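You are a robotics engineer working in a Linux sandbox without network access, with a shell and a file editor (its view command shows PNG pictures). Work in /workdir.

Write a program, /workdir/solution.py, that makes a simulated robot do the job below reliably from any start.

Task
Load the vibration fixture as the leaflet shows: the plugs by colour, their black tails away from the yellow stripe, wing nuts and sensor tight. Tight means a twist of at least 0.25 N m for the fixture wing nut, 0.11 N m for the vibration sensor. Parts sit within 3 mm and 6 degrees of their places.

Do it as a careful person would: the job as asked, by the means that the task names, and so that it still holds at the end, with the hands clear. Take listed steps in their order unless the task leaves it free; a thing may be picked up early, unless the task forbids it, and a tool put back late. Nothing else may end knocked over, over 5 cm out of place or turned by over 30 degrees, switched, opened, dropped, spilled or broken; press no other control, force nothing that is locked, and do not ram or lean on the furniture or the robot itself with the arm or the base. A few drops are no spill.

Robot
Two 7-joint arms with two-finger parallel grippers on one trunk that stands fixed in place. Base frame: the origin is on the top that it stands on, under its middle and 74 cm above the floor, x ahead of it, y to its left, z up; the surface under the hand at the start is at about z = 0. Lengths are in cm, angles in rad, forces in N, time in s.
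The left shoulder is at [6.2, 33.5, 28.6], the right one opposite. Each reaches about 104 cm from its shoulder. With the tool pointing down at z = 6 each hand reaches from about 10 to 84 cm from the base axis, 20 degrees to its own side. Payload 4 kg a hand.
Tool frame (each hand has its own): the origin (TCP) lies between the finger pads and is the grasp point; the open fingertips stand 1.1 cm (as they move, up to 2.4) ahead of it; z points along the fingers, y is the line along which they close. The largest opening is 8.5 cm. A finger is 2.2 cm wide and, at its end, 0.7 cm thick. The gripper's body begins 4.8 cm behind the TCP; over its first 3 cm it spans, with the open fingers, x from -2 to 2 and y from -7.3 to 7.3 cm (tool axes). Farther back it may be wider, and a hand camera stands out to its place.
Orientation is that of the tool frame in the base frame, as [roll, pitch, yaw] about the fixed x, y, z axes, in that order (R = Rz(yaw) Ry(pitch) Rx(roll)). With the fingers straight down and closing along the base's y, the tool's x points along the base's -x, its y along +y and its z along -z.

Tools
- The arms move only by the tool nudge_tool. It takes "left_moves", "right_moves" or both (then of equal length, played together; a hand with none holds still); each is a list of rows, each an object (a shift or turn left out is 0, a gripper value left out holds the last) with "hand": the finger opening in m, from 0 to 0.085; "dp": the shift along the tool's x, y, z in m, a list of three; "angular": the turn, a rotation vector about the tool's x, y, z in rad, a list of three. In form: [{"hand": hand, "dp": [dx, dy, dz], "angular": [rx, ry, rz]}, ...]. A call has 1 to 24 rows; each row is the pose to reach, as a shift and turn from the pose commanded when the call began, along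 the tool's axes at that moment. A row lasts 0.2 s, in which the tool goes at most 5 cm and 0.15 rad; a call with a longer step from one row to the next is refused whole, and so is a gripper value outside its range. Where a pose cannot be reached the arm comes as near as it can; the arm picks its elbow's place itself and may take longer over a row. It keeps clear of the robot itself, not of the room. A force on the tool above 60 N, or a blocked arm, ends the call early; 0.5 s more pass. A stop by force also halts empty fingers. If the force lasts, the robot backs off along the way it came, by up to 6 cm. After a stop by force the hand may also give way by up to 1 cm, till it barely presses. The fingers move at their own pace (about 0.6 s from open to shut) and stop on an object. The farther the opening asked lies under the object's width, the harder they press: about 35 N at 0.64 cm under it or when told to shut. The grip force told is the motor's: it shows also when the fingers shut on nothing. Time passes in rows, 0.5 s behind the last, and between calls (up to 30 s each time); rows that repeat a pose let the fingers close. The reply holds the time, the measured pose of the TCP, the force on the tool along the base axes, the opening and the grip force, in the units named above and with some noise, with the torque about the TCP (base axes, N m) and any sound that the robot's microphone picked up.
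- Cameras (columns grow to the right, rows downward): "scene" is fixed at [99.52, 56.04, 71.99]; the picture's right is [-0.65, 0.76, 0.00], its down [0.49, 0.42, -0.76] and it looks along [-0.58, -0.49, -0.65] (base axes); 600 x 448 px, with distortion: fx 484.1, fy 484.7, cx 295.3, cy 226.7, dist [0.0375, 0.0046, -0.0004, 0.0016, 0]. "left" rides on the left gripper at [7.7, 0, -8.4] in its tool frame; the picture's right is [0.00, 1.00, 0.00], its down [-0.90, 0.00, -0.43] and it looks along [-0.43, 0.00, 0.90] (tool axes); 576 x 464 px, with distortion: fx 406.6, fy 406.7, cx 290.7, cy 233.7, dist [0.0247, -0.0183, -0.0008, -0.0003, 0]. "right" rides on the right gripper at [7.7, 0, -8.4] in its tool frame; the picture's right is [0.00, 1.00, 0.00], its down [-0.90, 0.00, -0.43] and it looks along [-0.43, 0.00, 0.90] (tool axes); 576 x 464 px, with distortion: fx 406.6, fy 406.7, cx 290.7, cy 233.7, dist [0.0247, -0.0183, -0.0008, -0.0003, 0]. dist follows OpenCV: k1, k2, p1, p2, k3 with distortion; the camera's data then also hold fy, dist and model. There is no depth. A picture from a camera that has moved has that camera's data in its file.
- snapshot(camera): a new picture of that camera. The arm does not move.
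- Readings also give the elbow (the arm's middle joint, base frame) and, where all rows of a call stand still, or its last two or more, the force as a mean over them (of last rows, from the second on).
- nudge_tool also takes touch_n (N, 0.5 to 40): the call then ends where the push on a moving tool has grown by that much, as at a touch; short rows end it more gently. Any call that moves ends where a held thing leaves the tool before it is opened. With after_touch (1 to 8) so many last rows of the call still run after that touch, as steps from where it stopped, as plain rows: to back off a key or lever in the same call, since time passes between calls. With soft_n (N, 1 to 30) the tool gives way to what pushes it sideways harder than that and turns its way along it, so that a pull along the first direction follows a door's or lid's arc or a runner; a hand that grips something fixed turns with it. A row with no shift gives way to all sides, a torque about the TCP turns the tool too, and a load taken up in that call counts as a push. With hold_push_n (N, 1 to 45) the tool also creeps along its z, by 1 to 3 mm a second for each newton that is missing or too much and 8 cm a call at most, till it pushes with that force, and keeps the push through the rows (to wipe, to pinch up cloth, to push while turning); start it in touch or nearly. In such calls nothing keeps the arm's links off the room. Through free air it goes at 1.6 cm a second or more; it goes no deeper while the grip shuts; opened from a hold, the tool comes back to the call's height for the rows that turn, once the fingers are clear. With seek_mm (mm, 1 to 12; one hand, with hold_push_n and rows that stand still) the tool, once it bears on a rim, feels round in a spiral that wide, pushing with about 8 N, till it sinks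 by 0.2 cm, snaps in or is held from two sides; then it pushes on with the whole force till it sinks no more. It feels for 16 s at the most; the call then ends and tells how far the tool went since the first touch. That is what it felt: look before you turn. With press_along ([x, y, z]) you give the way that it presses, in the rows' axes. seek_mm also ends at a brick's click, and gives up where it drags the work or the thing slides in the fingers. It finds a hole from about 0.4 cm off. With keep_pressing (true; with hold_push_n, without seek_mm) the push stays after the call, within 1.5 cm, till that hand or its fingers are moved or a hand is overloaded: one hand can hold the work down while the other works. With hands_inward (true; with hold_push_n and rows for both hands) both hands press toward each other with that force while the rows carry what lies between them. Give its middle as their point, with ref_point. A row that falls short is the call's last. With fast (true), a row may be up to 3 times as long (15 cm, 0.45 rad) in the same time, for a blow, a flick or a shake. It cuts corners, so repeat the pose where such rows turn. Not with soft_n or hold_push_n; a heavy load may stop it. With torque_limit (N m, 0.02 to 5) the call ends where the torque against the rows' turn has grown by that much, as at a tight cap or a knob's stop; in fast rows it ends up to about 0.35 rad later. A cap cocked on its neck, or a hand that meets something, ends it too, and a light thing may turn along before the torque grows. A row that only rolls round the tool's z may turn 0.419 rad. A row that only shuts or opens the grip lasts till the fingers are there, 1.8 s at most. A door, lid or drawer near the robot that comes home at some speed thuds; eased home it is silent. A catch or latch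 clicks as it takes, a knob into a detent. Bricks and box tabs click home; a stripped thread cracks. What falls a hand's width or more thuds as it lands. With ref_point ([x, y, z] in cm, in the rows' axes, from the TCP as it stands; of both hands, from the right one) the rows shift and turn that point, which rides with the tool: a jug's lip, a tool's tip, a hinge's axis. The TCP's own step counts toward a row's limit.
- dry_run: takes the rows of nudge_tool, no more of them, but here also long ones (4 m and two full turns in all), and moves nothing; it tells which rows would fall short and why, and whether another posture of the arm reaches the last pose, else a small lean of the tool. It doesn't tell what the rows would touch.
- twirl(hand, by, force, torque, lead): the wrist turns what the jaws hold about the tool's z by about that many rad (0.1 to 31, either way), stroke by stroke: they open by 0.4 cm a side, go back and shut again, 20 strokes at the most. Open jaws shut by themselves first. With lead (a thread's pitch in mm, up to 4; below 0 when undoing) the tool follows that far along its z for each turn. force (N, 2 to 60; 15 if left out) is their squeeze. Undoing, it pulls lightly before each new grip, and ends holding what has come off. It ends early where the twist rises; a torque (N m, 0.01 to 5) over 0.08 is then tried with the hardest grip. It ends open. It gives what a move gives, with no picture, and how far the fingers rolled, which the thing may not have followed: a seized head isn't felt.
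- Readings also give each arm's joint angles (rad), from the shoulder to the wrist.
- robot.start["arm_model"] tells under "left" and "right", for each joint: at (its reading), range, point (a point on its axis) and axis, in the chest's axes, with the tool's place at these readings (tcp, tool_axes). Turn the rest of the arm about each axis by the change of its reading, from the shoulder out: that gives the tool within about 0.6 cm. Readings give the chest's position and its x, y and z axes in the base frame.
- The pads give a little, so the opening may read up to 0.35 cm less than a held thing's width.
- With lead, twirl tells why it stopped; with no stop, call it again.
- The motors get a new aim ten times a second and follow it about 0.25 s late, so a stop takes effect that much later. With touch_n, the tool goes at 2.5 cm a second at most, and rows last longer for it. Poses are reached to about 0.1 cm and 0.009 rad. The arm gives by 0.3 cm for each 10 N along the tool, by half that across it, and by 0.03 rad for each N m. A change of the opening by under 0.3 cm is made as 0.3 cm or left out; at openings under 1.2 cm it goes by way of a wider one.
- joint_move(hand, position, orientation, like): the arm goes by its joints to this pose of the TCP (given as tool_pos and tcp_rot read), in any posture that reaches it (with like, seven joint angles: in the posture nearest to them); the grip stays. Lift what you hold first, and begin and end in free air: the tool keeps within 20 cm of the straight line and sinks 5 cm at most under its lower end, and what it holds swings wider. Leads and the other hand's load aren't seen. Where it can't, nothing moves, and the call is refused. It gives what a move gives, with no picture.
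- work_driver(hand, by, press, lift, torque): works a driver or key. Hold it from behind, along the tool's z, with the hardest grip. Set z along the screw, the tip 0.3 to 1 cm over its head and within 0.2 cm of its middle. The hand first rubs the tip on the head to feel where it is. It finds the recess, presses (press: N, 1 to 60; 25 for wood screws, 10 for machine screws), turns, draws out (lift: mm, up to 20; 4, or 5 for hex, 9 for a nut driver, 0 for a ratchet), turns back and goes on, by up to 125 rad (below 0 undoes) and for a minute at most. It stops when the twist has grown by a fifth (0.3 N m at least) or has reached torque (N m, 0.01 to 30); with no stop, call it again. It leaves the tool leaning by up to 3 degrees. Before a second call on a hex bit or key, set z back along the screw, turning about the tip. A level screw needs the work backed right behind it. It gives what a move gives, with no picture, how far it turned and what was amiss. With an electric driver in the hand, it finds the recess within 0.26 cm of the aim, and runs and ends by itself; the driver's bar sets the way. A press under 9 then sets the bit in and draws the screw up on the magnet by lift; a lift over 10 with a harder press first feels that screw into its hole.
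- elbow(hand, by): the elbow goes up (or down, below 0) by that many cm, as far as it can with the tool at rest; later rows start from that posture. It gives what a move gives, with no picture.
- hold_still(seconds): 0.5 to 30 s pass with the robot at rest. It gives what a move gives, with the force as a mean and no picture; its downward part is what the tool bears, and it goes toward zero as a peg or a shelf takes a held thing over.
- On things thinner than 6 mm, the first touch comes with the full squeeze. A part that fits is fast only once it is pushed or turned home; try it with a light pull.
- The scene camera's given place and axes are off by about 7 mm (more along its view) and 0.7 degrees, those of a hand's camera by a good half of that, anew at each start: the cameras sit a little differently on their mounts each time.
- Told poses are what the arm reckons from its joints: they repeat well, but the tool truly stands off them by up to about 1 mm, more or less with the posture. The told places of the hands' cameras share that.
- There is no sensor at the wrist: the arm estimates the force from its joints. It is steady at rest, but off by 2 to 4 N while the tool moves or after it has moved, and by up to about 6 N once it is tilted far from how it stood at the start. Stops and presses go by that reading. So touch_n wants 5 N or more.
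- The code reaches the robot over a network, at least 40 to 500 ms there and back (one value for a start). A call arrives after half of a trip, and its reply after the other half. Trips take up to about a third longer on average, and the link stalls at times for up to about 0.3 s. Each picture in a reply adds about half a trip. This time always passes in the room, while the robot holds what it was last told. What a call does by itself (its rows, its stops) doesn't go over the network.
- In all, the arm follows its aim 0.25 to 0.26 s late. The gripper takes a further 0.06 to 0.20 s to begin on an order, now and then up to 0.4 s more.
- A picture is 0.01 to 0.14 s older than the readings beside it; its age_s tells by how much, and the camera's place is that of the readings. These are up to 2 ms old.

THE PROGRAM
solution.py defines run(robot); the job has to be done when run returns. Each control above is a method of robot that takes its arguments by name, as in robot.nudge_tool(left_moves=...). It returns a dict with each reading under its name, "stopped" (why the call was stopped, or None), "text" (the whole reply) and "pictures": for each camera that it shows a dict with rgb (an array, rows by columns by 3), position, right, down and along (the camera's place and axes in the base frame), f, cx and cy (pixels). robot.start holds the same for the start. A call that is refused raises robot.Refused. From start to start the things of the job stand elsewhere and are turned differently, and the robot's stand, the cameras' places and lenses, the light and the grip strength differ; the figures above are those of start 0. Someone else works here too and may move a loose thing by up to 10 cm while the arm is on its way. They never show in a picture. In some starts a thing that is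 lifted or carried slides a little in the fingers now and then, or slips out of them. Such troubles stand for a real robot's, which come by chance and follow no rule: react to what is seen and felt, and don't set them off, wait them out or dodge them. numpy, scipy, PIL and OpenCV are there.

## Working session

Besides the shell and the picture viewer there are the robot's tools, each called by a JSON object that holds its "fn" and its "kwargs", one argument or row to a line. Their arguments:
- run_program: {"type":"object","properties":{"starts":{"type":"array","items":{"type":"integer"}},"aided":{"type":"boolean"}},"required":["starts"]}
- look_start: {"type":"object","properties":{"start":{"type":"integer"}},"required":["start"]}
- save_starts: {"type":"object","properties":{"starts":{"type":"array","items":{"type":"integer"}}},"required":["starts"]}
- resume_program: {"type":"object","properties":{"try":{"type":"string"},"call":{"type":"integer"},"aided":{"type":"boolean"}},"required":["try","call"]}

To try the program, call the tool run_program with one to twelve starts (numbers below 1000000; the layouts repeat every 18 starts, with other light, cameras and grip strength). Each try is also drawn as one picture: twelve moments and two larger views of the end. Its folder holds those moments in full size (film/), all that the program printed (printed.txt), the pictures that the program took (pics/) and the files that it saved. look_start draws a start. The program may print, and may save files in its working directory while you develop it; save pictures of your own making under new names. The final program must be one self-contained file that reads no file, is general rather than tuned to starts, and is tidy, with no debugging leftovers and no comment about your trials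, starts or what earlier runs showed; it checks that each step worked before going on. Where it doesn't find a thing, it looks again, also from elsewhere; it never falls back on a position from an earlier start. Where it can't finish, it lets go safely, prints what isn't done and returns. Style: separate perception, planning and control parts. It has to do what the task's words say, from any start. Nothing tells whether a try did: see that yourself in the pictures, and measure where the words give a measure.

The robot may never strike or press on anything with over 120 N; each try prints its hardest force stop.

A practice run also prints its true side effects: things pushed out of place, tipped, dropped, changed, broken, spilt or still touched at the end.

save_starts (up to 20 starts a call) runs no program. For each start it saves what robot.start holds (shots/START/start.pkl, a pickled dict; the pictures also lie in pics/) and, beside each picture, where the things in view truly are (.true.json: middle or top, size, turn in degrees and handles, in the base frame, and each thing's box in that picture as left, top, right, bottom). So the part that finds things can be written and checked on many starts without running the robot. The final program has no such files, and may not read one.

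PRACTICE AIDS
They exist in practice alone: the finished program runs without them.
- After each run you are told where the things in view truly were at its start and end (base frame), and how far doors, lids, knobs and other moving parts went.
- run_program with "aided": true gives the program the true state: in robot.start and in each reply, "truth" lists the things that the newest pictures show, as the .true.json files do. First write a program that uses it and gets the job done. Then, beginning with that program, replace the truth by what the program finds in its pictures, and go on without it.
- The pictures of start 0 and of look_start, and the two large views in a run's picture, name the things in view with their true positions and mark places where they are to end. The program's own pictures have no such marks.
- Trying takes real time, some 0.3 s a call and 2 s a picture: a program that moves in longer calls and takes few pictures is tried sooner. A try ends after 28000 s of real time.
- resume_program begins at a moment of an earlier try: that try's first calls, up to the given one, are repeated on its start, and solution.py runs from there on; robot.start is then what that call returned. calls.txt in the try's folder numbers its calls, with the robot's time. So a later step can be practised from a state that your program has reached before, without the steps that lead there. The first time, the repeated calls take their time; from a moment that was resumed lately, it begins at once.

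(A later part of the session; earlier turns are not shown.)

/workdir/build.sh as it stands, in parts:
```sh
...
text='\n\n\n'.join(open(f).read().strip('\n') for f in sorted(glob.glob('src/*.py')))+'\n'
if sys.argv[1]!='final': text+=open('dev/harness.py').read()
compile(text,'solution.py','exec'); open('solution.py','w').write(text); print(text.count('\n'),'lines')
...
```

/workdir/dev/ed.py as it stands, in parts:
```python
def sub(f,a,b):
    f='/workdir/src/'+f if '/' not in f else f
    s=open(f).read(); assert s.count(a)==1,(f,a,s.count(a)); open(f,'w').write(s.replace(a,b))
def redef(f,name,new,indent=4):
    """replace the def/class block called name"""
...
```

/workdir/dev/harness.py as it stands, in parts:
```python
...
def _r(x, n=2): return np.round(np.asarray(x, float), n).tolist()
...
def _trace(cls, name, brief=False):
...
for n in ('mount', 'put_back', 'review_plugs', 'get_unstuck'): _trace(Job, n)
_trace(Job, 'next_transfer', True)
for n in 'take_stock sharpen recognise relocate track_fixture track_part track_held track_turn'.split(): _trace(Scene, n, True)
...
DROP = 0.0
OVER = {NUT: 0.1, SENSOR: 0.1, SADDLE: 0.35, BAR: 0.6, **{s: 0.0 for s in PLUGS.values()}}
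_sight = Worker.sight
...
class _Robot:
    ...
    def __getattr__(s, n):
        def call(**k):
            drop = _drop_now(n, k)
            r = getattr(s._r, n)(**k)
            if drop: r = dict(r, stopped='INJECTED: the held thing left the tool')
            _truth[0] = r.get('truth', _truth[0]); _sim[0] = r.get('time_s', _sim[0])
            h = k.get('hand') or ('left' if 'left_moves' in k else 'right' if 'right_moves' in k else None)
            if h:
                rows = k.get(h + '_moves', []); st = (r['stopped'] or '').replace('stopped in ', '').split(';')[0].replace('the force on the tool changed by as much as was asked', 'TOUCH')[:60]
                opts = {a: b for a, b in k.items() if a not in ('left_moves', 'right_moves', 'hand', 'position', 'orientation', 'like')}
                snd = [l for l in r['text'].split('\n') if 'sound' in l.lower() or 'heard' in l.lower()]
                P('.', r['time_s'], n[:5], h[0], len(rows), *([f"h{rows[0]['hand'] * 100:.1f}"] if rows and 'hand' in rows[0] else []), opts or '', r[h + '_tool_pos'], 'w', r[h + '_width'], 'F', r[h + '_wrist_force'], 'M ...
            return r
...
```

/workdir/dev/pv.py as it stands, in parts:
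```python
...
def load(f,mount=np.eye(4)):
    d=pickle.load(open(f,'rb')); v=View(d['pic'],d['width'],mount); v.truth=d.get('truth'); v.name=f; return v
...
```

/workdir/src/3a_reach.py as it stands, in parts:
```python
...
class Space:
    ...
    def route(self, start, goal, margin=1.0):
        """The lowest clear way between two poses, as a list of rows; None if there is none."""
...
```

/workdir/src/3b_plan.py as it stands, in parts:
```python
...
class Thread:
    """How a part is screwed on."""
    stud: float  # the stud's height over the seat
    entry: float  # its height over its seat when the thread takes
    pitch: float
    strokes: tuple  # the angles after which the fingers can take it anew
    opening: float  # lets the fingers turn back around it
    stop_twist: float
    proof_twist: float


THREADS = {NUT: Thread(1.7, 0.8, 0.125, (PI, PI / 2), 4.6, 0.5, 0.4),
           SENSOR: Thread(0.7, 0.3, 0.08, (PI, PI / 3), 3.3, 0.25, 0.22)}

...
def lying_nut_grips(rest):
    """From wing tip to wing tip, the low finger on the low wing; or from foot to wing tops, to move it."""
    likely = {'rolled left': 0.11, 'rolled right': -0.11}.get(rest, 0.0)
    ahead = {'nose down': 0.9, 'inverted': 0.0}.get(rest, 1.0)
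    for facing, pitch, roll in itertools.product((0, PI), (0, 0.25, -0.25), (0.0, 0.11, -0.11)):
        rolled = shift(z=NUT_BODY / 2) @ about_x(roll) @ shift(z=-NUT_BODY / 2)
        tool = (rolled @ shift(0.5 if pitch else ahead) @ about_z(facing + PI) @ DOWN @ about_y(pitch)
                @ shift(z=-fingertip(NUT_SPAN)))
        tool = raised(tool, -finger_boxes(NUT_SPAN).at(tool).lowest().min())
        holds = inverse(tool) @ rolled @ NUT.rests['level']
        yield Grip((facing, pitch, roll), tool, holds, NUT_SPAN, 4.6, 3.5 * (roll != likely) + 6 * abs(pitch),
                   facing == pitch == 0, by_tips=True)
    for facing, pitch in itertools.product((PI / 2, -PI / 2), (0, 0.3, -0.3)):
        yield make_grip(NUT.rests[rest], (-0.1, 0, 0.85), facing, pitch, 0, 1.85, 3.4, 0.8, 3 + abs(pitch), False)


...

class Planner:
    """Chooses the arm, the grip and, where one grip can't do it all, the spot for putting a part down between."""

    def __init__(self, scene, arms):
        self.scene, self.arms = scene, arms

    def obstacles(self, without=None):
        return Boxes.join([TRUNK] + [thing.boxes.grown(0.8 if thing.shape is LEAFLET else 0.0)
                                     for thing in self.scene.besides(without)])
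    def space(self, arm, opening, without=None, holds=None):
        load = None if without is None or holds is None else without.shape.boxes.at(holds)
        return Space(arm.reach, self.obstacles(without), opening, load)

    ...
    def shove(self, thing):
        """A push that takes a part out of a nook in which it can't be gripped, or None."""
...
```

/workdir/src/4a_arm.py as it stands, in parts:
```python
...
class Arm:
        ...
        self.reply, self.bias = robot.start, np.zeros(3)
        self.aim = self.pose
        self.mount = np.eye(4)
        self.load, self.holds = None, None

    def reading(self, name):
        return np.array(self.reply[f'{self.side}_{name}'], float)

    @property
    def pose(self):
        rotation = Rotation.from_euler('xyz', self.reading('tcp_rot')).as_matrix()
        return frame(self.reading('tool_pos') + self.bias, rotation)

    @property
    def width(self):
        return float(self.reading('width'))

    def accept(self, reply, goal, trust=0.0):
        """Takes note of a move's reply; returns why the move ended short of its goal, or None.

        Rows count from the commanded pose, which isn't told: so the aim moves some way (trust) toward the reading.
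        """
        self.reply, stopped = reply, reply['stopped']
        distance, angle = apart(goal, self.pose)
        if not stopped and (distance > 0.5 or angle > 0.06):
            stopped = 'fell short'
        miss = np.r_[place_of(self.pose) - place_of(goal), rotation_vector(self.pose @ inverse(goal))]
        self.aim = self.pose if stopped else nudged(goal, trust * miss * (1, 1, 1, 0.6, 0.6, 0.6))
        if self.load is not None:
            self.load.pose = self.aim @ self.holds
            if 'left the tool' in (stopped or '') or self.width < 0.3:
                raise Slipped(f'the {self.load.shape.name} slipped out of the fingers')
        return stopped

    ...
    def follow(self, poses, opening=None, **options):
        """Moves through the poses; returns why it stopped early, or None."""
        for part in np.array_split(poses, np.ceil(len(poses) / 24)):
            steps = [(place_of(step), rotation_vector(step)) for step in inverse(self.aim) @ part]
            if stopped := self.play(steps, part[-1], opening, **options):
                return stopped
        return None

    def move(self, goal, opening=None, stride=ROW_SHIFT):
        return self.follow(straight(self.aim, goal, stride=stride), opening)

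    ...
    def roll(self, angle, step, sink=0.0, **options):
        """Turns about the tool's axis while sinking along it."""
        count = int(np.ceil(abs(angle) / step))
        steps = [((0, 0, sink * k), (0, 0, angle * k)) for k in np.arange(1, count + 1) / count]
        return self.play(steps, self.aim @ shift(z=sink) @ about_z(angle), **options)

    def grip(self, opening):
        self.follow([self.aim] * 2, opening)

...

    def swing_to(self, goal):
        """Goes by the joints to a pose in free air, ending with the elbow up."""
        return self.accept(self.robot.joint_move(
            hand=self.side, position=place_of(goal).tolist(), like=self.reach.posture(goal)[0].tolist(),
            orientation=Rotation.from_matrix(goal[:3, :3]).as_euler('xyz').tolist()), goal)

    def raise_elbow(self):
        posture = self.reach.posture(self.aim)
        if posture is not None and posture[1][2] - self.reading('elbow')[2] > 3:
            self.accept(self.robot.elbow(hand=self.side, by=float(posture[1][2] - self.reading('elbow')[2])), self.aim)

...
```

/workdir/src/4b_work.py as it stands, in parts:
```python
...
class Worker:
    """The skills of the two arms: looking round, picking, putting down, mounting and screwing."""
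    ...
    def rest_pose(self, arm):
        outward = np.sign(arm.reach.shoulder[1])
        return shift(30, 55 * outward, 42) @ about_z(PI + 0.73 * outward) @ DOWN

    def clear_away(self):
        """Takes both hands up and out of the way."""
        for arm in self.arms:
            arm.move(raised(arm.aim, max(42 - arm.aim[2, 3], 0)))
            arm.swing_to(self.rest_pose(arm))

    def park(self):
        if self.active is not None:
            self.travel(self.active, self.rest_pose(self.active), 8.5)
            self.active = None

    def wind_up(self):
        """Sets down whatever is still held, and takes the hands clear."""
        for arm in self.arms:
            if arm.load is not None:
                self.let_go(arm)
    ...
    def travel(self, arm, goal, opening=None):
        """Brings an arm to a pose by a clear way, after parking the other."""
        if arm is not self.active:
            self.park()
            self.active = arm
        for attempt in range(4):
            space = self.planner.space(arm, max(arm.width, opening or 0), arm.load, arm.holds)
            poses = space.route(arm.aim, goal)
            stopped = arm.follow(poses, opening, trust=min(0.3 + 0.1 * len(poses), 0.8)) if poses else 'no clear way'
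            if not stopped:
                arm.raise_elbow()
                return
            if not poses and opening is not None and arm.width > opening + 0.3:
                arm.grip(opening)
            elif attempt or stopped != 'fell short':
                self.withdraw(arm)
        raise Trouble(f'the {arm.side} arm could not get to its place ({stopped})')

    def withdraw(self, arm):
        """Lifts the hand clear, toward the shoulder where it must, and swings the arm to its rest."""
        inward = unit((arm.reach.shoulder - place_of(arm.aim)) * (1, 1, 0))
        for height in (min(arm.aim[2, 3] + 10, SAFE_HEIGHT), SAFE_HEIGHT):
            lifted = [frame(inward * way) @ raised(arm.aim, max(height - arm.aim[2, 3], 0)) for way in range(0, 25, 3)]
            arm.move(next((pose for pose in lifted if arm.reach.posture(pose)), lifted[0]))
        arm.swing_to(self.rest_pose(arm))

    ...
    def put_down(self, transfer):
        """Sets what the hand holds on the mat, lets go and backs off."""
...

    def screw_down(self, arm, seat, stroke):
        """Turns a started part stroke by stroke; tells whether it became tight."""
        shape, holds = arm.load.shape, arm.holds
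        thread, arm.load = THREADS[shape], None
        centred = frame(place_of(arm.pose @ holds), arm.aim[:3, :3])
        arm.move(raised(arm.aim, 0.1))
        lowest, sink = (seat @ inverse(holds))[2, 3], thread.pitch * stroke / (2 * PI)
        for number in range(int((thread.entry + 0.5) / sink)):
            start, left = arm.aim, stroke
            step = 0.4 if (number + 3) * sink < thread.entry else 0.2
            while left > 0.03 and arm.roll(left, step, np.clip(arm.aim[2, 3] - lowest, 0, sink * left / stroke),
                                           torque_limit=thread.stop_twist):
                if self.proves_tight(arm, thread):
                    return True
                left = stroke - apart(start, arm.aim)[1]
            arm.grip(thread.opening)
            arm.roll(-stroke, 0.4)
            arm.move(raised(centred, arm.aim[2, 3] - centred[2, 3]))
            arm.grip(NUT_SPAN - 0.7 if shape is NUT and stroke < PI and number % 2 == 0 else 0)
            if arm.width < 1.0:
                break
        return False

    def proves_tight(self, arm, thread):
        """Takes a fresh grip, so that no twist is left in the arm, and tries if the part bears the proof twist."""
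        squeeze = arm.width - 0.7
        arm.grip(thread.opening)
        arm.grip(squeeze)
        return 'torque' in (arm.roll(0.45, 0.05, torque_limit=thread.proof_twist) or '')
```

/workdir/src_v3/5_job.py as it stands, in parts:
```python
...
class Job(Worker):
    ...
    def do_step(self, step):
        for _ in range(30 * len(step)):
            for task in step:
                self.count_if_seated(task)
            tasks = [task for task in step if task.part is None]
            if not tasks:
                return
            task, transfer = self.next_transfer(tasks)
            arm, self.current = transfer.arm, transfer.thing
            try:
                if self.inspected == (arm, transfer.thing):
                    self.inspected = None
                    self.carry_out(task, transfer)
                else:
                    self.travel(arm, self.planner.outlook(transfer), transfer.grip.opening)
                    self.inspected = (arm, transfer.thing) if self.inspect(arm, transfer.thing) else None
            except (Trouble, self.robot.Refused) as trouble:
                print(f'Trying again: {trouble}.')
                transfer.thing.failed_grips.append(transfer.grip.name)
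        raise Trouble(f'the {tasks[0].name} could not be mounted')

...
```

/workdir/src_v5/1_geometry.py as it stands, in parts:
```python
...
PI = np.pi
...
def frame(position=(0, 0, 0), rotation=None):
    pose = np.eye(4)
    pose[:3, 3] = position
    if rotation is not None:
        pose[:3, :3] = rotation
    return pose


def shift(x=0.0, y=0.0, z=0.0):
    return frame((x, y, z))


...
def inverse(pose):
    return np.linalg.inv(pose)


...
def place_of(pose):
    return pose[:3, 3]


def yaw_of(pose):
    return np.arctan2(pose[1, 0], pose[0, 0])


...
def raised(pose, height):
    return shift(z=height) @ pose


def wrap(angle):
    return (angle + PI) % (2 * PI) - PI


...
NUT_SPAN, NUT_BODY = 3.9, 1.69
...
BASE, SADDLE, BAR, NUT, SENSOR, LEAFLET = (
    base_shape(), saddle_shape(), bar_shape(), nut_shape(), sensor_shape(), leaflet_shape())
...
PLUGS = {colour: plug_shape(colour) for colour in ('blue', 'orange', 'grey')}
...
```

```bash
cd /workdir && sort runs/031_start1001/printed.txt | uniq -c | sort -rn | head -8 | cut -c1-400; cat runs/032_start1001/printed.txt | cut -c1-300 | head -30; diff final_v1.py runs/032_start1001/solution.py | cut -c1-200; grep -n "failed_grips" src/*.py; sed -n 355,380p runs/031_start1001/calls.txt
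```

```text
     66 Trying again: it found no way there; nothing moved.
      1 Stopped: too many attempts were needed. Not done: right wing nut, vibration sensor.
time_s: 637.8
left_tool_pos: [40.67, 3.37, 16.01]
left_tcp_rot: [-3.14, 0.0, 0.998]
left_wrist_force: [-0.3, -1.1, -1.6]
left_moment: [0.3, 0.01, 0.08]
left_width: 1.69
left_gripper_force: 39.3
left_joint angles: [3.065, -1.047, 1.621, 1.726, 1.056, 1.45, -2.602]
left_elbow: [42.11, 34.61, 50.19]
left hand out of reach, approached as far as the arm can: row 5 (row 5: joint 1 at its end (1 is at the shoulder); short by 2.0 cm and 0.017 rad)
right_tool_pos: [30.03, -55.04, 42.06]
right_tcp_rot: [3.138, 0.002, -0.73]
right_wrist_force: [2.1, -1.1, 0.0]
right_moment: [0.17, 0.32, 0.06]
right_width: 8.53
right_gripper_force: 0.0
right_joint angles: [0.948, -0.143, 1.531, 1.492, 0.147, 1.656, -0.136]
right_elbow: [3.8, -38.09, 70.31]
left joints allow a turn about the tool's z of: [5.585, -0.524]
chest position: [-0.01, -0.0, 28.57]
chest axes: [[1.0, 0.0, 0.0], [0.0, 1.0, 0.0], [0.0, 0.0, 1.0]]
['stopped', 'text', 'time_s', 'left_tool_pos', 'left_tcp_rot', 'left_wrist_force', 'left_moment', 'left_width', 'left_gripper_force', 'left_joint angles', 'left_elbow', 'left hand out of reach, approached as far as the arm can', 'right_tool_pos', 'right_tcp_rot', 'right_wrist_force', 'right_moment',
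1,2317d0
< """Loads the vibration fixture: saddles, plugs, clamp bar, wing nuts and sensor.
< 
< Lengths are in cm, angles in rad, and a pose is a 4 x 4 matrix. The file has five parts:
< geometry and part models, perception, planning, control, and the job itself.
< """
< import itertools
< from contextlib import suppress
< from dataclasses import dataclass, field
< from functools import cached_property, lru_cache
< 
< import cv2
< import numpy as np
< from scipy.spatial.transform import Rotation
< 
< # ======================================================================================
< # Geometry and part models
< # ======================================================================================
< 
< PI = np.pi
< UP = np.array([0.0, 0.0, 1.0])
< 
< 
< def frame(position=(0, 0, 0), rotation=None):
<     pose = np.eye(4)
<     pose[:3, 3] = position
<     if rotation is not None:
<         pose[:3, :3] = rotation
<     return pose
< 
< 
< def shift(x=0.0, y=0.0, z=0.0):
<     return frame((x, y, z))
< 
< 
< def turn(vector):
<     """Pose that turns by a rotation vector."""
<     return frame(rotation=cv2.Rodrigues(np.asarray(vector, float))[0])
< 
< 
< def about_x(angle):
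<     return turn((angle, 0, 0))
< 
< 
< def about_y(angle):
<     return turn((0, angle, 0))
< 
< 
< def about_z(angle):
<     return turn((0, 0, angle))
< 
< 
< def inverse(pose):
<     return np.linalg.inv(pose)
< 
< 
< def apply(pose, points):
<     return np.asarray(points, float) @ pose[:3, :3].T + pose[:3, 3]
< 
< 
< def place_of(pose):
<     return pose[:3, 3]
< 
< 
< def yaw_of(pose):
<     return np.arctan2(pose[1, 0], pose[0, 0])
< 
< 
< def rotation_vector(pose):
<     return Rotation.from_matrix(pose[:3, :3]).as_rotvec()
< 
< 
< def apart(a, b):
<     """Distance and angle between two poses."""
<     step = inverse(a) @ b
<     return np.linalg.norm(place_of(step)), np.linalg.norm(rotation_vector(step))
< 
< 
< def levelled(pose, height):
<     """The pose with its z upright, at a given height."""
<     return shift(*place_of(pose)[:2], height) @ about_z(yaw_of(pose))
< 
< 
< def nudged(pose, change):
<     """The pose shifted by change[:3] and turned about its origin by change[3:], in outer axes."""
<     return frame(place_of(pose) + change[:3], turn(change[3:])[:3, :3] @ pose[:3, :3])
< 
< 
< def raised(pose, height):
<     return shift(z=height) @ pose
< 
< 
< def wrap(angle):
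<     return (angle + PI) % (2 * PI) - PI
< 
< 
< def unit(vector):
<     return vector / np.linalg.norm(vector, axis=-1, keepdims=True)
< 
< 
< DOWN = about_y(PI)
< 
< 
< class Solid:
<     """Convex body between two rings of corners.
< 
<     A mark is a flat patch on another body. Edges under the height sharp_from don't show well in pictures.
<     """
< 
<     def __init__(self, low, high, paint, mark=False, sharp_from=-np.inf):
<         self.low, self.high = np.array(low, float), np.array(high, float)
<         self.paint, self.mark, self.sharp_from = paint, mark, sharp_from
<         self.corners = np.vstack([self.low, self.high])
<         low, high = self.low, self.high
<         next_low, next_high = np.roll(low, -1, axis=0), np.roll(high, -1, axis=0)
<         cap = np.cross(low[1] - low[0], low[2] - low[0])
<         normals = unit(np.vstack([cap, cap, np.cross(next_low - low, high - low)]))
<         on_face = np.vstack([low[0], high[0], low])
<         outward = np.sign(((on_face - self.corners.mean(0)) * normals).sum(1))
<         self.normals = normals * outward[:, None]
<         self.offsets = (self.normals * on_face).sum(1)
<         sides = 2 + np.arange(len(low))
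<         self.edges = list(zip(
<             np.vstack([low, high, low]), np.vstack([next_low, next_high, high]),
<             np.r_[0 * sides, 0 * sides + 1, np.roll(sides, 1)], np.r_[sides, sides, sides]))
< 
<     def moved(self, pose):
<         return Solid(apply(pose, self.low), apply(pose, self.high), self.paint, self.mark)
< 
< 
< def block(xs, ys, zs, paint, **options):
<     ring = [(xs[0], ys[0]), (xs[1], ys[0]), (xs[1], ys[1]), (xs[0], ys[1])]
<     return Solid(*[[(x, y, z) for x, y in ring] for z in zs], paint, **options)
< 
< 
< def column(diameters, zs, paint, x=0.0, sides=20, phase=0.0, **options):
<     """Upright cylinder, cone or prism; the diameters are taken across the corners."""
<     angles = phase + 2 * PI * np.arange(sides) / sides
<     rings = [np.c_[x + d / 2 * np.cos(angles), d / 2 * np.sin(angles), np.full(sides, z)]
<              for d, z in zip(np.broadcast_to(diameters, 2), zs)]
<     return Solid(*rings, paint, **options)
< 
< 
< class Boxes:
<     """A set of oriented boxes."""
< 
<     def __init__(self, centres, axes, halves):
<         self.centres, self.axes, self.halves = centres, axes, halves
< 
<     @staticmethod
<     def of(*spans):
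<         """Boxes given by their x, y and z ranges."""
<         spans = np.array(spans, float).reshape(-1, 3, 2)
<         return Boxes(spans.mean(2), np.tile(np.eye(3), (len(spans), 1, 1)),
<                      abs(spans[..., 1] - spans[..., 0]) / 2)
< 
<     @staticmethod
<     def join(sets):
<         return Boxes(*[np.concatenate([getattr(boxes, name) for boxes in sets])
<                        for name in ('centres', 'axes', 'halves')])
< 
<     def at(self, pose):
<         return Boxes(apply(pose, self.centres), pose[:3, :3] @ self.axes, self.halves)
< 
<     def grown(self, margin):
<         return Boxes(self.centres, self.axes, self.halves + margin)
< 
<     def lowest(self):
<         """Height of the lowest corner of each box."""
<         return self.centres[:, 2] - (abs(self.axes[:, 2]) * self.halves).sum(1)
< 
<     def touches(self, other, margin=0.0):
<         """Whether any box comes within the margin of any of the other's (separating axes)."""
<         between = other.centres[None] - self.centres[:, None]
<         reach = (abs(self.axes) @ self.halves[..., None])[:, None, :, 0] + \
<                 (abs(other.axes) @ other.halves[..., None])[None, :, :, 0]
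<         i, j = np.nonzero((abs(between) < reach + margin).all(2))
<         if not len(i):
<             return False
<         own, its = self.axes[i].transpose(0, 2, 1), other.axes[j].transpose(0, 2, 1)
<         lines = np.concatenate([own, its, np.cross(own[:, :, None], its[:, None]).reshape(-1, 9, 3)], 1)
<         lines /= np.maximum(np.linalg.norm(lines, axis=2, keepdims=True), 1e-6)
<         gaps = (abs(lines @ between[i, j][..., None]) - abs(lines @ self.axes[i]) @ self.halves[i][..., None]
<                 - abs(lines @ other.axes[j]) @ other.halves[j][..., None])
<         return bool((gaps.max(1) < max(margin, 1e-3)).any())
< 
< 
< class Shape:
<     """What a kind of thing looks like (solids), what room it takes (boxes) and how it can rest."""
< 
<     def __init__(self, name, solids, boxes=None, rests=None, period=2 * PI, spacing=0.3, symmetries=(np.eye(4),)):
<         self.name, self.solids, self.boxes, self.symmetries = name, solids, boxes, symmetries
<         self.rests = {key: self.grounded(pose) for key, pose in (rests or {'level': np.eye(4)}).items()}
<         self.period, self.spacing = period, spacing
< 
<     @cached_property
<     def corners(self):
<         return np.vstack([solid.corners for solid in self.solids])
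< 
<     @cached_property
<     def middle(self):
<         return (self.corners.min(0) + self.corners.max(0)) / 2
< 
<     @cached_property
<     def radius(self):
<         return np.linalg.norm(self.corners - self.middle, axis=1).max()
< 
<     def grounded(self, pose):
<         """The pose shifted so that the shape's middle is over the origin and it rests on z = 0."""
<         x, y, _ = apply(pose, self.middle)
<         return shift(-x, -y, -apply(pose, self.corners)[:, 2].min()) @ pose
< 
<     @cached_property
<     def edge_points(self):
<         """Points along all edges: place, direction, both faces' normals, and the solid's number."""
<         rows = []
<         for number, solid in enumerate(self.solids):
<             for start, end, one, two in solid.edges:
<                 length = np.linalg.norm(end - start)
<                 count = max(1, round(length / self.spacing)) if length > 0.05 and start[2] > solid.sharp_from else 0
<                 rows += [(start + (end - start) * (k + 0.5) / count, (end - start) / length,
<                           solid.normals[one], solid.normals[two], number) for k in range(count)]
<         return [np.array(items) for items in zip(*rows)]
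< 
<     @cached_property
<     def inner_points(self):
<         """About a hundred points scattered through the bodies, and their paints."""
<         bodies, chance = [solid for solid in self.solids if not solid.mark], np.random.default_rng(0)
<         sizes = np.array([np.sort(np.ptp(solid.corners, axis=0))[1:].prod() for solid in bodies])
<         points, paints = [], []
<         for solid, count in zip(bodies, np.ceil(100 * sizes / sizes.sum()).astype(int)):
<             ring = chance.dirichlet(np.full(len(solid.low), 1.0 / len(solid.low)), count)
<             points += list(ring @ solid.low + chance.random((count, 1)) * (ring @ (solid.high - solid.low)))
<             paints += [solid.paint] * count
<         return np.array(points), paints
< 
<     @cached_property
<     def planes(self):
<         """Face planes of the bodies (not the marks), and the index at which each body begins."""
<         bodies = [solid for solid in self.solids if not solid.mark]
<         return (np.vstack([solid.normals for solid in bodies]), np.hstack([solid.offsets for solid in bodies]),
<                 np.cumsum([0] + [len(solid.offsets) for solid in bodies[:-1]]))
< 
<     def encloses(self, points, depth):
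<         """Which points lie at least that deep in one of the bodies."""
<         normals, offsets, firsts = self.planes
<         return (np.maximum.reduceat(points @ normals.T - offsets, firsts, axis=1) < -depth).any(1)
< 
< 
< PLATE = 1.4
< STUD_X, STUD_TOP = 8.8, 11.5
< SADDLE_WIDTH, SADDLE_FLOOR, SLEEVE, POCKET_PITCH = 4.57, 0.8, 3.6, 4.6
< BAR_WIDTH, BAR_THICKNESS, BAR_STUD_TOP = 3.15, 1.22, 1.9
< PLUG_WIDTH, PLUG_TAIL = 2.79, 1.79
< NUT_SPAN, NUT_BODY = 3.9, 1.69
< SENSOR_FLATS, SENSOR_BODY = 1.9, 1.745
< 
< 
< def base_shape():
<     """Origin in the middle of the underside, x along the row of studs, the yellow stripe toward -y."""
<     solids = [block((-10.46, 10.46), (-5.47, 5.47), (0, PLATE - 0.07), 'plate', sharp_from=0.7),
<               block((-8.025, 8.025), (-5.205, -4.37), (PLATE, PLATE + 0.02), 'yellow', mark=True)]
<     for x in (-STUD_X, STUD_X):
<         solids += [column(0.7, (PLATE, 10.1), 'metal', x, sharp_from=np.inf),
<                    column(0.8, (10.1, STUD_TOP - 0.12), 'metal', x),
<                    column((0.8, 0.68), (STUD_TOP - 0.12, STUD_TOP), 'metal', x)]
<     boxes = Boxes.of([(-10.5, 10.5), (-5.5, 5.5), (0, PLATE - 0.3)],
<                      *[[(x - 0.4, x + 0.4), (-0.4, 0.4), (PLATE, STUD_TOP)] for x in (-STUD_X, STUD_X)])
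<     return Shape('base', solids, boxes)
< 
< 
< def saddle_shape():
<     half = SADDLE_WIDTH / 2
<     solids = [block((-9.98, 9.98), (-half, half), (0, SADDLE_FLOOR), 'white')]
<     for x, side in itertools.product((-POCKET_PITCH, 0, POCKET_PITCH), (-1, 1)):
<         solids.append(block((x + side * 1.45, x + side * 1.93), (-half, half), (SADDLE_FLOOR, 1.83), 'white'))
<         solids.append(block((x - 1.45, x + 1.45), (side * 1.9, side * half), (SADDLE_FLOOR, 1.13), 'white'))
<     for x in (-STUD_X, STUD_X):
<         solids.append(column(2.2, (SADDLE_FLOOR, SLEEVE - 0.05), 'white', x))
<         solids.append(column(1.18, (SLEEVE - 0.05, SLEEVE - 0.04), 'hole', x, mark=True))
<     boxes = Boxes.of([(-10, 10), (-half, half), (0, 1.8)],
<                      *[[(x - 1.1, x + 1.1), (-1.1, 1.1), (1.8, SLEEVE)] for x in (-STUD_X, STUD_X)])
<     return Shape('saddle', solids, boxes, period=PI)
< 
< 
< def bar_shape():
<     half = BAR_WIDTH / 2
<     solids = [block((-9.97, 9.97), (-half, half), (0, BAR_THICKNESS), 'red'),
<               column(0.47, (BAR_THICKNESS, BAR_STUD_TOP), 'metal'),
<               column(0.6, (-0.005, 0), 'bare red', mark=True, sharp_from=np.inf)]
<     solids += [column(0.95, (BAR_THICKNESS, BAR_THICKNESS + 0.01), 'hole', x, mark=True) for x in (-STUD_X, STUD_X)]
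<     boxes = Boxes.of([(-10, 10), (-half, half), (0, BAR_THICKNESS)], [(-0.25, 0.25), (-0.25, 0.25), (0, BAR_STUD_TOP)])
<     return Shape('clamp bar', solids, boxes, period=PI)
< 
< 
< def plug_shape(colour):
<     """Origin in the middle of the coloured body, x toward the tail."""
<     full = PLUG_WIDTH / np.cos(PI / 8)
<     body = [((full - 0.26, full), (-1.79, -1.66)), (full, (-1.66, 1.66)), ((full, full - 0.26), (1.66, 1.79))]
<     solids = [column(diameters, ends, colour, sides=8, phase=PI / 8) for diameters, ends in body]
<     solids += [column(1.79, (-3.0, -1.79), 'metal'), column(PLUG_TAIL, (1.79, 3.6), 'dark'),
<                column((1.46, 0.875), (3.6, 5.59), 'dark')]
<     boxes = Boxes.of(*[[ends, (-half, half), (-half, half)]
<                        for ends, half in (((-1.8, 1.8), 1.4), ((-3.1, 3.6), 0.88), ((3.6, 5.6), 0.6))])
<     return Shape(colour + ' plug', [solid.moved(about_y(PI / 2)) for solid in solids], boxes, spacing=0.2,
<                  symmetries=[about_x(k * PI / 4) for k in range(8)])
< 
< 
< def tipped(angle):
<     """Turns an upright part so that its top tips toward x and its own x lies along y."""
<     return about_y(angle) @ about_z(PI / 2)
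< 
< 
< def nut_shape():
<     """Origin in the middle of the foot, z along the thread, wings along x."""
< truncated lines 340-2083 >
...holds))[2, 3], thread.pitch * stroke / (2 * PI)
<         for number in range(int((thread.entry + 0.5) / sink)):
<             start, left = arm.aim, stroke
<             step = 0.4 if (number + 3) * sink < thread.entry else 0.2
<             while left > 0.03 and arm.roll(left, step, np.clip(arm.aim[2, 3] - lowest, 0, sink * left / stroke),
<                                            torque_limit=thread.stop_twist):
<                 if self.proves_tight(arm, thread):
<                     return True
<                 left = stroke - apart(start, arm.aim)[1]
<             arm.grip(thread.opening)
<             arm.roll(-stroke, 0.4)
<             arm.move(raised(centred, arm.aim[2, 3] - centred[2, 3]))
<             arm.grip(NUT_SPAN - 0.7 if shape is NUT and stroke < PI and number % 2 == 0 else 0)
<             if arm.width < 1.0:
<                 break
<         return False
< 
<     def proves_tight(self, arm, thread):
<         """Takes a fresh grip, so that no twist is left in the arm, and tries if the part bears the proof twist."""
<         squeeze = arm.width - 0.7
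<         arm.grip(thread.opening)
<         arm.grip(squeeze)
<         return 'torque' in (arm.roll(0.45, 0.05, torque_limit=thread.proof_twist) or '')
< 
< 
< # ======================================================================================
< # The job
< # ======================================================================================
< 
< # As the leaflet shows them: with the yellow stripe in front, from left to right.
< PLUG_ROWS = (('blue', 'orange', 'grey'), ('grey', 'blue', 'orange'))
< MOST_ROUNDS, MOST_DEAD_ENDS = 160, 6
< 
< 
< @dataclass(eq=False)
< class Task:
<     """One part to mount: its seat is given in the frame of the part that carries it, in all equivalent turns."""
<     name: str
<     shape: Shape
<     carrier: object  # the task whose part carries this one; None for the base
<     seat: np.ndarray
<     turns: int
<     part: Thing = None
< 
< 
< def leaflet_steps():
<     """The leaflet's steps in their order, each a list of tasks that may be done in any order."""
<     steps = []
<     for layer, (level, colours) in enumerate(zip(('lower', 'upper'), PLUG_ROWS)):
<         saddle = Task(f'{level} saddle', SADDLE, None, shift(z=PLATE + layer * SLEEVE), 2)
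<         steps += [[saddle], [
<             Task(f'{level} {colour} plug', PLUGS[colour], saddle,
<                  shift(slot * POCKET_PITCH, 0, SADDLE_FLOOR + PLUG_WIDTH / 2) @ about_z(PI / 2), 1)
<             for slot, colour in enumerate(colours, -1)]]
<     bar = Task('clamp bar', BAR, None, shift(z=PLATE + 2 * SLEEVE), 2)
<     nuts = [Task(f'{side} wing nut', NUT, None, shift(x, 0, bar.seat[2, 3] + BAR_THICKNESS), 12)
<             for side, x in (('left', -STUD_X), ('right', STUD_X))]
<     return steps + [[bar], nuts, [Task('vibration sensor', SENSOR, bar, shift(z=BAR_THICKNESS), 12)]]
< 
< 
< class Job(Worker):
<     """Works through the leaflet, checking each part before going on to the next."""
< 
<     def __init__(self, robot):
<         super().__init__(robot)
<         self.steps = leaflet_steps()
<         self.current = self.inspected = None
<         self.reviewed, self.dead_ends = False, 0
< 
<     def undone(self):
<         return [task for step in self.steps for task in step if task.part is None]
< 
<     def seats(self, task):
<         carrier = task.carrier.part if task.carrier else self.scene.base
<         return [carrier.pose @ task.seat @ about_z(2 * PI * k / task.turns) for k in range(task.turns)]
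< 
<     def landings(self, task):
<         """The poses that a part would take if it fell right onto its seat or stud."""
<         if task.shape in THREADS:
<             return [raised(seat, THREADS[task.shape].entry) for seat in self.seats(task)[:task.turns // 2]]
<         return self.seats(task)[:1]
< 
<     def loose(self, task):
<         return [thing for thing in self.scene.all(task.shape) if not thing.mounted]
< 
<     def do_all(self):
<         self.clear_away()
<         self.get_bearings()
<         for _ in range(MOST_ROUNDS):
<             tasks = self.open_tasks()
<             if not tasks:
<                 return
<             for shape in {task.shape for task in tasks} & set(self.scene.missing()):
<                 raise Trouble(f'a {shape.name} is nowhere to be seen')
<             try:
<                 if move := self.next_transfer(tasks):
<                     self.work_on(*move)
<                 else:
<                     self.get_unstuck(tasks[self.dead_ends % len(tasks)])
<             except self.robot.Refused as refusal:
<                 print(f'Trying again: {refusal}.')
<         raise Trouble('too many attempts were needed')
< 
<     def open_tasks(self):
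<         """The undone tasks of the first step that has any."""
<         for step in self.steps:
<             for task in step:
<                 self.count_if_seated(task)
<             tasks = [task for task in step if task.part is None]
<             if tasks:
<                 return tasks
<         return []
< 
<     def work_on(self, task, transfer):
<         """Takes a close look at the part, so that the transfer can be planned anew; after that, carries it out."""
<         arm, thing = transfer.arm, transfer.thing
<         inspected, self.inspected, self.current = self.inspected == (arm, thing), None, thing
<         try:
<             if inspected:
<                 self.reviewed = False
<                 self.carry_out(task, transfer)
<             elif thing.shape in BEAMS and thing.on_mat and not self.reviewed:
<                 self.reviewed = True
<                 self.review_plugs(arm)
<             else:
<                 self.travel(arm, self.planner.outlook(transfer), transfer.grip.opening)
<                 self.inspected = (arm, thing) if self.inspect(arm, thing) else None
<         except Trouble as trouble:
<             print(f'Trying again: {trouble}.')
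<             thing.failed_grips.append(transfer.grip.name)
< 
<     def review_plugs(self, arm):
<         """Looks at the top row of plugs before it is covered; a plug that has left its pocket is to do again."""
<         row = [step for step in self.steps if all(task.part for task in step)][-1:]
<         doubted = [task for step in row for task in step]
<         for turned in (0.0, 1.6):
<             for view in self.view_of(arm, self.scene.base.middle, 30, turned) if doubted else ():
<                 self.scene.track_fixture(view)
<                 doubted = [task for task in doubted if not self.seen_seated(view, task)]
<         parts = [task.part for task in doubted]
<         for task, part in zip(doubted, parts):
<             task.part, part.mounted = None, False
<         for task, part in zip(doubted, parts):
<             self.search(arm, part, self.landings(task))
< 
<     def seen_seated(self, view, task):
<         return self.scene.track_part(view, task.part) and self.seat_number(task, task.part) is not None
< 
<     def seat_number(self, task, thing):
<         """Which of the task's equivalent seats a thing lies on, if any."""
<         misses = [apart(seat, thing.pose) for seat in self.seats(task)]
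<         return next((number for number, (way, angle) in enumerate(misses) if way < 0.22 and angle < 0.07), None)
< 
<     def count_if_seated(self, task):
<         """Counts a task as done once a loose part has been seen to lie on its seat."""
<         for thing in self.loose(task) if task.shape not in THREADS else ():
<             number = self.seat_number(task, thing)
<             if number is not None and task.part is None:
<                 thing.pose = levelled(thing.pose @ about_z(PI * number), self.seats(task)[0][2, 3])
<                 thing.mounted, task.part = True, thing
< 
<     def on_stud(self, task, thing):
<         """Whether a thing is a nut or sensor that was seen to sit upright on the task's stud."""
<         x, y, z = place_of(inverse(self.seats(task)[0]) @ thing.pose)
<         return (thing.shape in THREADS and np.hypot(x, y) < 0.3 and -0.5 < z < THREADS[thing.shape].stud - 0.2
<                 and thing.pose[2, 2] > 0.97)
< 
<     def next_transfer(self, tasks):
<         """The next task and move, or None: first for a part on its stud, then the one last handled, then any."""
<         ways = []
<         for task in tasks:
<             for thing in filter(lambda thing: self.on_stud(task, thing), self.loose(task)):
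<                 thing.pose = levelled(frame(place_of(self.seats(task)[0]), thing.pose[:3, :3]), thing.pose[2, 3])
<                 ways.append((task, [thing], [thing.pose]))
<         ways += [(task, [self.current], self.seats(task)) for task in tasks if self.current in self.loose(task)]
<         ways += [(task, self.loose(task), self.seats(task)) for task in tasks]
<         for task, things, seats in ways:
<             transfers = list(filter(None, (self.planner.plan(thing, seats) for thing in things)))
<             if transfers:
<                 return task, min(transfers, key=lambda transfer: transfer.cost)
<         return None
< 
<     def get_unstuck(self, task):
<         """For a part that no grip can take: pushes it out of its nook if that is possible, and looks at it anew."""
<         self.dead_ends += 1
<         if self.dead_ends > MOST_DEAD_ENDS:
<             raise Trouble(f'no way was found to take a {task.shape.name} to its seat')
<         thing = min(self.loose(task), key=lambda thing: np.linalg.norm(thing.middle - self.scene.base.middle))
<         if shove := self.planner.shove(thing):
<             thing.failed_grips.append(shove.name)
<             with suppress(Trouble):
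<                 self.push_out(shove)
<         self.search(self.active or self.arms[0], thing, self.landings(task))
< 
<     def carry_out(self, task, transfer):
<         """Does one transfer; a part that won't go on is put back, and one that gets away is looked for."""
<         arm, thing, in_place = transfer.arm, transfer.thing, transfer.in_place
<         origin = Thing(thing.shape, thing.pose, thing.rest)
<         try:
<             if not self.pick(transfer):
<                 thing.failed_grips.append(transfer.grip.name)
<             elif transfer.outcome:
<                 self.put_down(transfer)
<                 if not transfer.grip.rough:
<                     return
<             elif self.mount(task, transfer, in_place):
<                 return
<         except Slipped as slip:
<             print(f'Looking for it: {slip}.')
<             arm.release(transfer.grip.opening + 0.6)
<         except (Trouble, self.robot.Refused):
<             if arm.load is not None and not self.put_back(transfer, origin):
<                 self.search(arm, thing, self.landings(task))
<             raise
<         self.search(arm, thing, self.landings(task))
< 
<     def put_back(self, transfer, origin):
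<         """Returns the held part to the mat where it lay, else lets it go; tells whether it got back."""
<         with suppress(Trouble, Slipped, self.robot.Refused):
<             if origin.on_mat:
<                 self.put_down(Transfer(transfer.thing, transfer.arm, transfer.grip, origin.pose, 0.0, origin))
<                 return True
<         self.let_go(transfer.arm)
<         return False
< 
<     def mount(self, task, transfer, in_place):
<         """Mounts the held part and lets go; tells whether it is tight, or is seen where it was left."""
<         arm, thing = transfer.arm, transfer.thing
<         seat = self.seats(task)[0] if in_place else self.bring_on(task, transfer)
<         tight = thing.shape in THREADS and self.screw_down(arm, seat, transfer.stroke)
<         arm.release(transfer.grip.opening)
<         arm.move(raised(arm.aim, 7))
<         view, thing.pose = arm.look(), seat
<         self.scene.track_fixture(view)
<         if task.carrier:
<             self.scene.track_part(view, task.carrier.part)
<         thing.pose = min(self.seats(task), key=lambda pose: apart(pose, seat)[1])
<         if tight:
<             self.scene.track_turn(view, thing)
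<             thing.mounted, task.part = True, thing
<         elif thing.shape not in THREADS and self.scene.track_part(view, thing):
<             self.count_if_seated(task)
<         return thing.mounted
< 
<     def bring_on(self, task, transfer):
<         """Puts the held part on its seat or stud, trying beside the measured place if need be; returns the seat."""
<         arm, shape = transfer.arm, transfer.thing.shape
<         number = np.argmin([apart(seat, transfer.goal)[1] for seat in self.seats(task)])
<         skill = self.start_on if shape in THREADS else self.slide_on if shape in BEAMS else self.lay_in
<         for offset in trial_offsets(shape):
<             view = self.sight(transfer, lambda: self.seats(task)[number])
<             if task.carrier:
<                 self.scene.track_part(view, task.carrier.part)
<             seat = self.seats(task)[number]
<             if skill(arm, seat @ offset):
<                 return seat
<             arm.move(raised(seat, transfer.lead) @ inverse(arm.holds), stride=1.0)
<         raise Trouble(f'the {task.name} did not go onto its seat')
< 
< 
2319,2325c2
<     job = Job(robot)
<     try:
<         job.do_all()
<     except (Trouble, Slipped, robot.Refused) as trouble:
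<         print(f'Stopped: {trouble}. Not done: {", ".join(task.name for task in job.undone())}.')
<     with suppress(Trouble, robot.Refused):
<         job.wind_up()
---
>     print(robot.start['text'][:1500]); print(list(robot.start.keys()))
src/1_geometry.py:387:    failed_grips: list = field(default_factory=list)
src/3b_plan.py:276:                cost += grip.cost + 2 * thing.failed_grips.count(grip.name) + min(0.1 * distance + angle, 1.0)
src/3b_plan.py:303:        if not direct and (not staged or thing.failed_grips.count(staged.grip.name) > 1):
src/3b_plan.py:399:                    shoves.append(Shove(thing, arm, name, start, ways[-1], cost + 2 * thing.failed_grips.count(name)))
src/4b_work.py:190:        thing.pose, thing.rest, thing.failed_grips = transfer.outcome.pose, transfer.outcome.rest, []
src/5_job.py:105:            thing.failed_grips.append(transfer.grip.name)
src/5_job.py:165:            thing.failed_grips.append(shove.name)
src/5_job.py:176:                thing.failed_grips.append(transfer.grip.name)
355 619.1 s elbow
356 624.0 s nudge_tool
357 624.9 s elbow
358 625.7 s nudge_tool
359 625.7 s snapshot
360 626.9 s nudge_tool
361 627.7 s nudge_tool
362 627.8 s snapshot
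363 630.4 s nudge_tool
364 631.4 s elbow
365 633.4 s nudge_tool
366 634.9 s nudge_tool
367 636.1 s nudge_tool
368 637.8 s nudge_tool
369 638.6 s nudge_tool
370 640.0 s nudge_tool
371 641.3 s nudge_tool
372 643.6 s nudge_tool
373 644.8 s elbow
374 647.3 s nudge_tool
375 648.6 s nudge_tool
376 649.6 s nudge_tool
377 650.8 s nudge_tool
378 651.9 s elbow
379 652.7 s nudge_tool
380 652.8 s snapshot
```

```bash
cd /workdir && cp -r src src_v6 && python - <<'P'
exec(open('dev/ed.py').read())
redef('4a_arm.py','swing_to','''
    def swing_to(self, goal):
        """Goes by the joints to a pose in free air, ending with the elbow up; returns why it did not, or None."""
        try:
            return self.accept(self.robot.joint_move(
                hand=self.side, position=place_of(goal).tolist(), like=self.reach.posture(goal)[0].tolist(),
                orientation=Rotation.from_matrix(goal[:3, :3]).as_euler('xyz').tolist()), goal)
        except self.robot.Refused as refusal:
            return str(refusal)
''')
sub('4a_arm.py','''    def accept(self, reply''','''    @property
    def swivel(self):
        """How far the shoulder's joints are from the posture that the plans count on."""
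        posture = self.reach.posture(self.aim)
        return 0.0 if posture is None else abs(self.reading('joint angles') - posture[0])[:3].max()

    def accept(self, reply''')
sub('4a_arm.py','''    def swing_to(''','''    def let_off(self, opening):
        """Opens the fingers with the arm at rest; returns the twist about the tool's axis that they bore."""
        self.follow([self.aim] * 2)
        gripped = self.reading('moment')
        self.grip(opening)
        return (self.reading('moment') - gripped) @ self.aim[:3, 2]

    def swing_to(''')
redef('4b_work.py','clear_away','''
    def clear_away(self):
        """Takes both hands up and out of the way."""
        for arm in self.arms:
            arm.move(raised(arm.aim, max(42 - arm.aim[2, 3], 0)))
            self.swing_home(arm)

    def swing_home(self, arm):
        """Brings a lifted hand to its rest, with all joints at ease; by rows first, if the joints find no way."""
        rest = self.rest_pose(arm)
        if arm.swing_to(rest):
            poses = self.planner.space(arm, arm.width, arm.load, arm.holds).route(arm.aim, rest)
            if poses and not arm.follow(poses):
                arm.swing_to(rest)
''')
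redef('4b_work.py','park','''
    def park(self):
        if self.active is not None:
            self.travel(self.active, self.rest_pose(self.active), 8.5)
            if self.active.swivel > 0.8:
                self.swing_home(self.active)
            self.active = None
''')
sub('4b_work.py','''            if not stopped:
                arm.raise_elbow()
                return
''','''            if not stopped and not attempt and arm.swivel > 2.2:
                stopped = 'the shoulder turned over'
            if not stopped:
                arm.raise_elbow()
                return
''')
sub('4b_work.py','''lifted[0]))
        arm.swing_to(self.rest_pose(arm))''','''lifted[0]))
        self.swing_home(arm)''')
redef('4b_work.py','screw_down','''
    def screw_down(self, arm, seat, stroke):
        """Turns a started part stroke by stroke; tells whether it became tight."""
        shape, holds = arm.load.shape, arm.holds
        thread, arm.load = THREADS[shape], None
        centred = frame(place_of(arm.pose @ holds), arm.aim[:3, :3])
        arm.move(raised(arm.aim, 0.1))
        lowest, sink = (seat @ inverse(holds))[2, 3], thread.pitch * stroke / (2 * PI)
        for number in range(int((thread.entry + 0.5) / sink)):
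            step = 0.4 if (number + 3) * sink < thread.entry else 0.2
            if self.turn_on(arm, thread, stroke, step, np.clip(arm.aim[2, 3] - lowest, 0, sink)):
                return True
            arm.roll(-stroke, 0.4)
            arm.move(raised(centred, arm.aim[2, 3] - centred[2, 3]))
            arm.grip(NUT_SPAN - 0.7 if shape is NUT and stroke < PI and number % 2 == 0 else 0)
            if arm.width < 1.0:
                break
        return False

    def turn_on(self, arm, thread, stroke, step, sink):
        """One stroke, ending with open fingers; tells whether the part was found tight."""
        start, left = arm.aim, stroke
        for _ in range(4):
            if left < 0.03 or not arm.roll(left, step, sink * left / stroke, torque_limit=thread.stop_twist):
                break
            if self.proves_tight(arm, thread):
                return True
            left = stroke - (PI / 2 + wrap(yaw_of(inverse(start) @ arm.aim) - PI / 2))
        return arm.let_off(thread.opening) > thread.proof_twist
''')
redef('4b_work.py','proves_tight','''
    def proves_tight(self, arm, thread):
        """Turns on in small steps till the part bears the proof twist at rest, where the twist is read truly."""
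        squeeze = arm.width - 0.7
        for _ in range(5):
            arm.roll(0.04, 0.04)
            if arm.let_off(thread.opening) > thread.proof_twist:
                return True
            arm.grip(squeeze)
        return False
''')
sub('3b_plan.py',"(PI, PI / 3), 3.3, 0.25, 0.22)","(PI, PI / 3), 3.3, 0.25, 0.25)")
sub('3b_plan.py',"    stop_twist: float\n    proof_twist: float","    stop_twist: float  # ends a stroke, as a hint that it may be tight\n    proof_twist: float  # it counts as tight once it bears this at rest")
# failed attempts: by arm and grip
sub('3b_plan.py',"cost += grip.cost + 2 * thing.failed_grips.count(grip.name) + min(0.1 * distance + angle, 1.0)",
    "cost += grip.cost + doubt(thing, arm, grip.name) + min(0.1 * distance + angle, 1.0)")
sub('3b_plan.py',"thing.failed_grips.count(staged.grip.name) > 1)","doubt(thing, staged.arm, staged.grip.name) > 3)")
sub('3b_plan.py',"cost + 2 * thing.failed_grips.count(name)))","cost + doubt(thing, arm, name)))")
sub('3b_plan.py','''class Planner:''','''def doubt(thing, arm, name):
    """What the failed attempts at a thing add to the cost of another, by the same grip or the same arm."""
    return sum(1.5 * (its_name == name) + 0.5 * (its_arm is arm) for its_arm, its_name in thing.failures)


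class Planner:''')
sub('1_geometry.py',"    failed_grips: list = field(default_factory=list)","    failures: list = field(default_factory=list)  # the arm and the grip's name of each failed attempt")
sub('4b_work.py',"thing.pose, thing.rest, thing.failed_grips = transfer.outcome.pose, transfer.outcome.rest, []","thing.pose, thing.rest = transfer.outcome.pose, transfer.outcome.rest")
sub('5_job.py','''        except Trouble as trouble:
            print(f'Trying again: {trouble}.')
            thing.failed_grips.append(transfer.grip.name)''','''        except (Trouble, self.robot.Refused) as trouble:
            print(f'Trying again: {trouble}.')
            thing.failures.append((arm, transfer.grip.name))''')
sub('5_job.py',"thing.failed_grips.append(shove.name)","thing.failures.append((shove.arm, shove.name))")
sub('5_job.py','''                thing.failed_grips.append(transfer.grip.name)
            elif transfer.outcome:
                self.put_down(transfer)
''','''                thing.failures.append((arm, transfer.grip.name))
            elif transfer.outcome:
                self.put_down(transfer)
                thing.failures.clear()
''')
sub('dev/harness.py',"OVER = {NUT: 0.1, SENSOR: 0.1, SADDLE: 0.35, BAR: 0.6, **{s: 0.0 for s in PLUGS.values()}}","OVER = {}")
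sub('dev/harness.py',"_trace(Job, 'next_transfer', True)","_trace(Job, 'next_transfer', True); _trace(Arm, 'let_off'); _trace(Worker, 'swing_home')")
sub('dev/harness.py',"_r(r[h + '_joint angles'][2::2], 1)","_r(r[h + '_joint angles'], 1)")
P
grep -n "failed_grips" src/*.py dev/*.py; sed -n 378,392p src/1_geometry.py; grep -n "def wind_up" -A8 src/4b_work.py
```

```text
@dataclass(eq=False)
class Thing:
    """A thing in the room, as last seen or placed."""
    shape: Shape
    pose: np.ndarray
    rest: str = 'level'
    score: float = 0.0
    support: float = 0.0
    mounted: bool = False
    failures: list = field(default_factory=list)  # the arm and the grip's name of each failed attempt
    stopovers: list = field(default_factory=list)

    @property
    def middle(self):
        return apply(self.pose, self.shape.middle)
44:    def wind_up(self):
45-        """Sets down whatever is still held, and takes the hands clear."""
46-        for arm in self.arms:
47-            if arm.load is not None:
48-                self.let_go(arm)
49-        self.park()
50-
51-    def travel(self, arm, goal, opening=None):
52-        """Brings an arm to a pose by a clear way, after parking the other."""
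```

```bash
cd /workdir && python - <<'P'
exec(open('dev/ed.py').read())
sub('4b_work.py',"left = stroke - (PI / 2 + wrap(yaw_of(inverse(start) @ arm.aim) - PI / 2))","left = stroke - rolled(start, arm.aim)")
sub('4b_work.py',"arm.roll(-stroke, 0.4)","arm.roll(-max(rolled(centred, arm.aim), 0.01), 0.4)")
sub('1_geometry.py','''def levelled(''','''def rolled(start, pose):
    """How far a pose is turned about its z from another, taken as between -90 and 270 degrees."""
    return PI / 2 + wrap(yaw_of(inverse(start) @ pose) - PI / 2)


def levelled(''')
s=open('src/3b_plan.py').read()
s=s.replace("        rolled = shift(z=NUT_BODY / 2)","        lying = shift(z=NUT_BODY / 2)").replace("tool = (rolled @ shift(0.5","tool = (lying @ shift(0.5").replace("inverse(tool) @ rolled @ NUT","inverse(tool) @ lying @ NUT")
open('src/3b_plan.py','w').write(s)
P
grep -n "rolled" src/*.py | cut -c1-150
./build.sh dev && cat >> solution.py <<'E'


def run(robot):
    w = Worker(_Robot(robot)); arm = w.arms[0]; w.active = arm
    arm.reply = robot.start; arm.aim = arm.pose
    goal = raised(arm.aim, 8)
    def show(t): print(t, _r(place_of(arm.pose), 1), _r(arm.reading('joint angles')), round(arm.swivel, 2), arm.width)
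    show('start')
    arm.move(goal)
    try: w.travel(arm, raised(goal, 2))
    except Trouble as t: print(t)
    show('travelled')
    w.park(); show('parked')
    arm = w.arms[1]; w.active = arm; show('right'); w.park(); show('right parked')
E
```

```text
src/1_geometry.py:78:def rolled(start, pose):
src/1_geometry.py:323:    rests = {'level': tipped(PI / 2), 'rolled left': about_x(0.34) @ tipped(PI / 2),
src/1_geometry.py:324:             'rolled right': about_x(-0.34) @ tipped(PI / 2), 'nose down': tipped(2.25),
src/3b_plan.py:103:    likely = {'rolled left': 0.11, 'rolled right': -0.11}.get(rest, 0.0)
src/4b_work.py:286:            arm.roll(-max(rolled(centred, arm.aim), 0.01), 0.4)
src/4b_work.py:301:            left = stroke - rolled(start, arm.aim)
2491 lines
```

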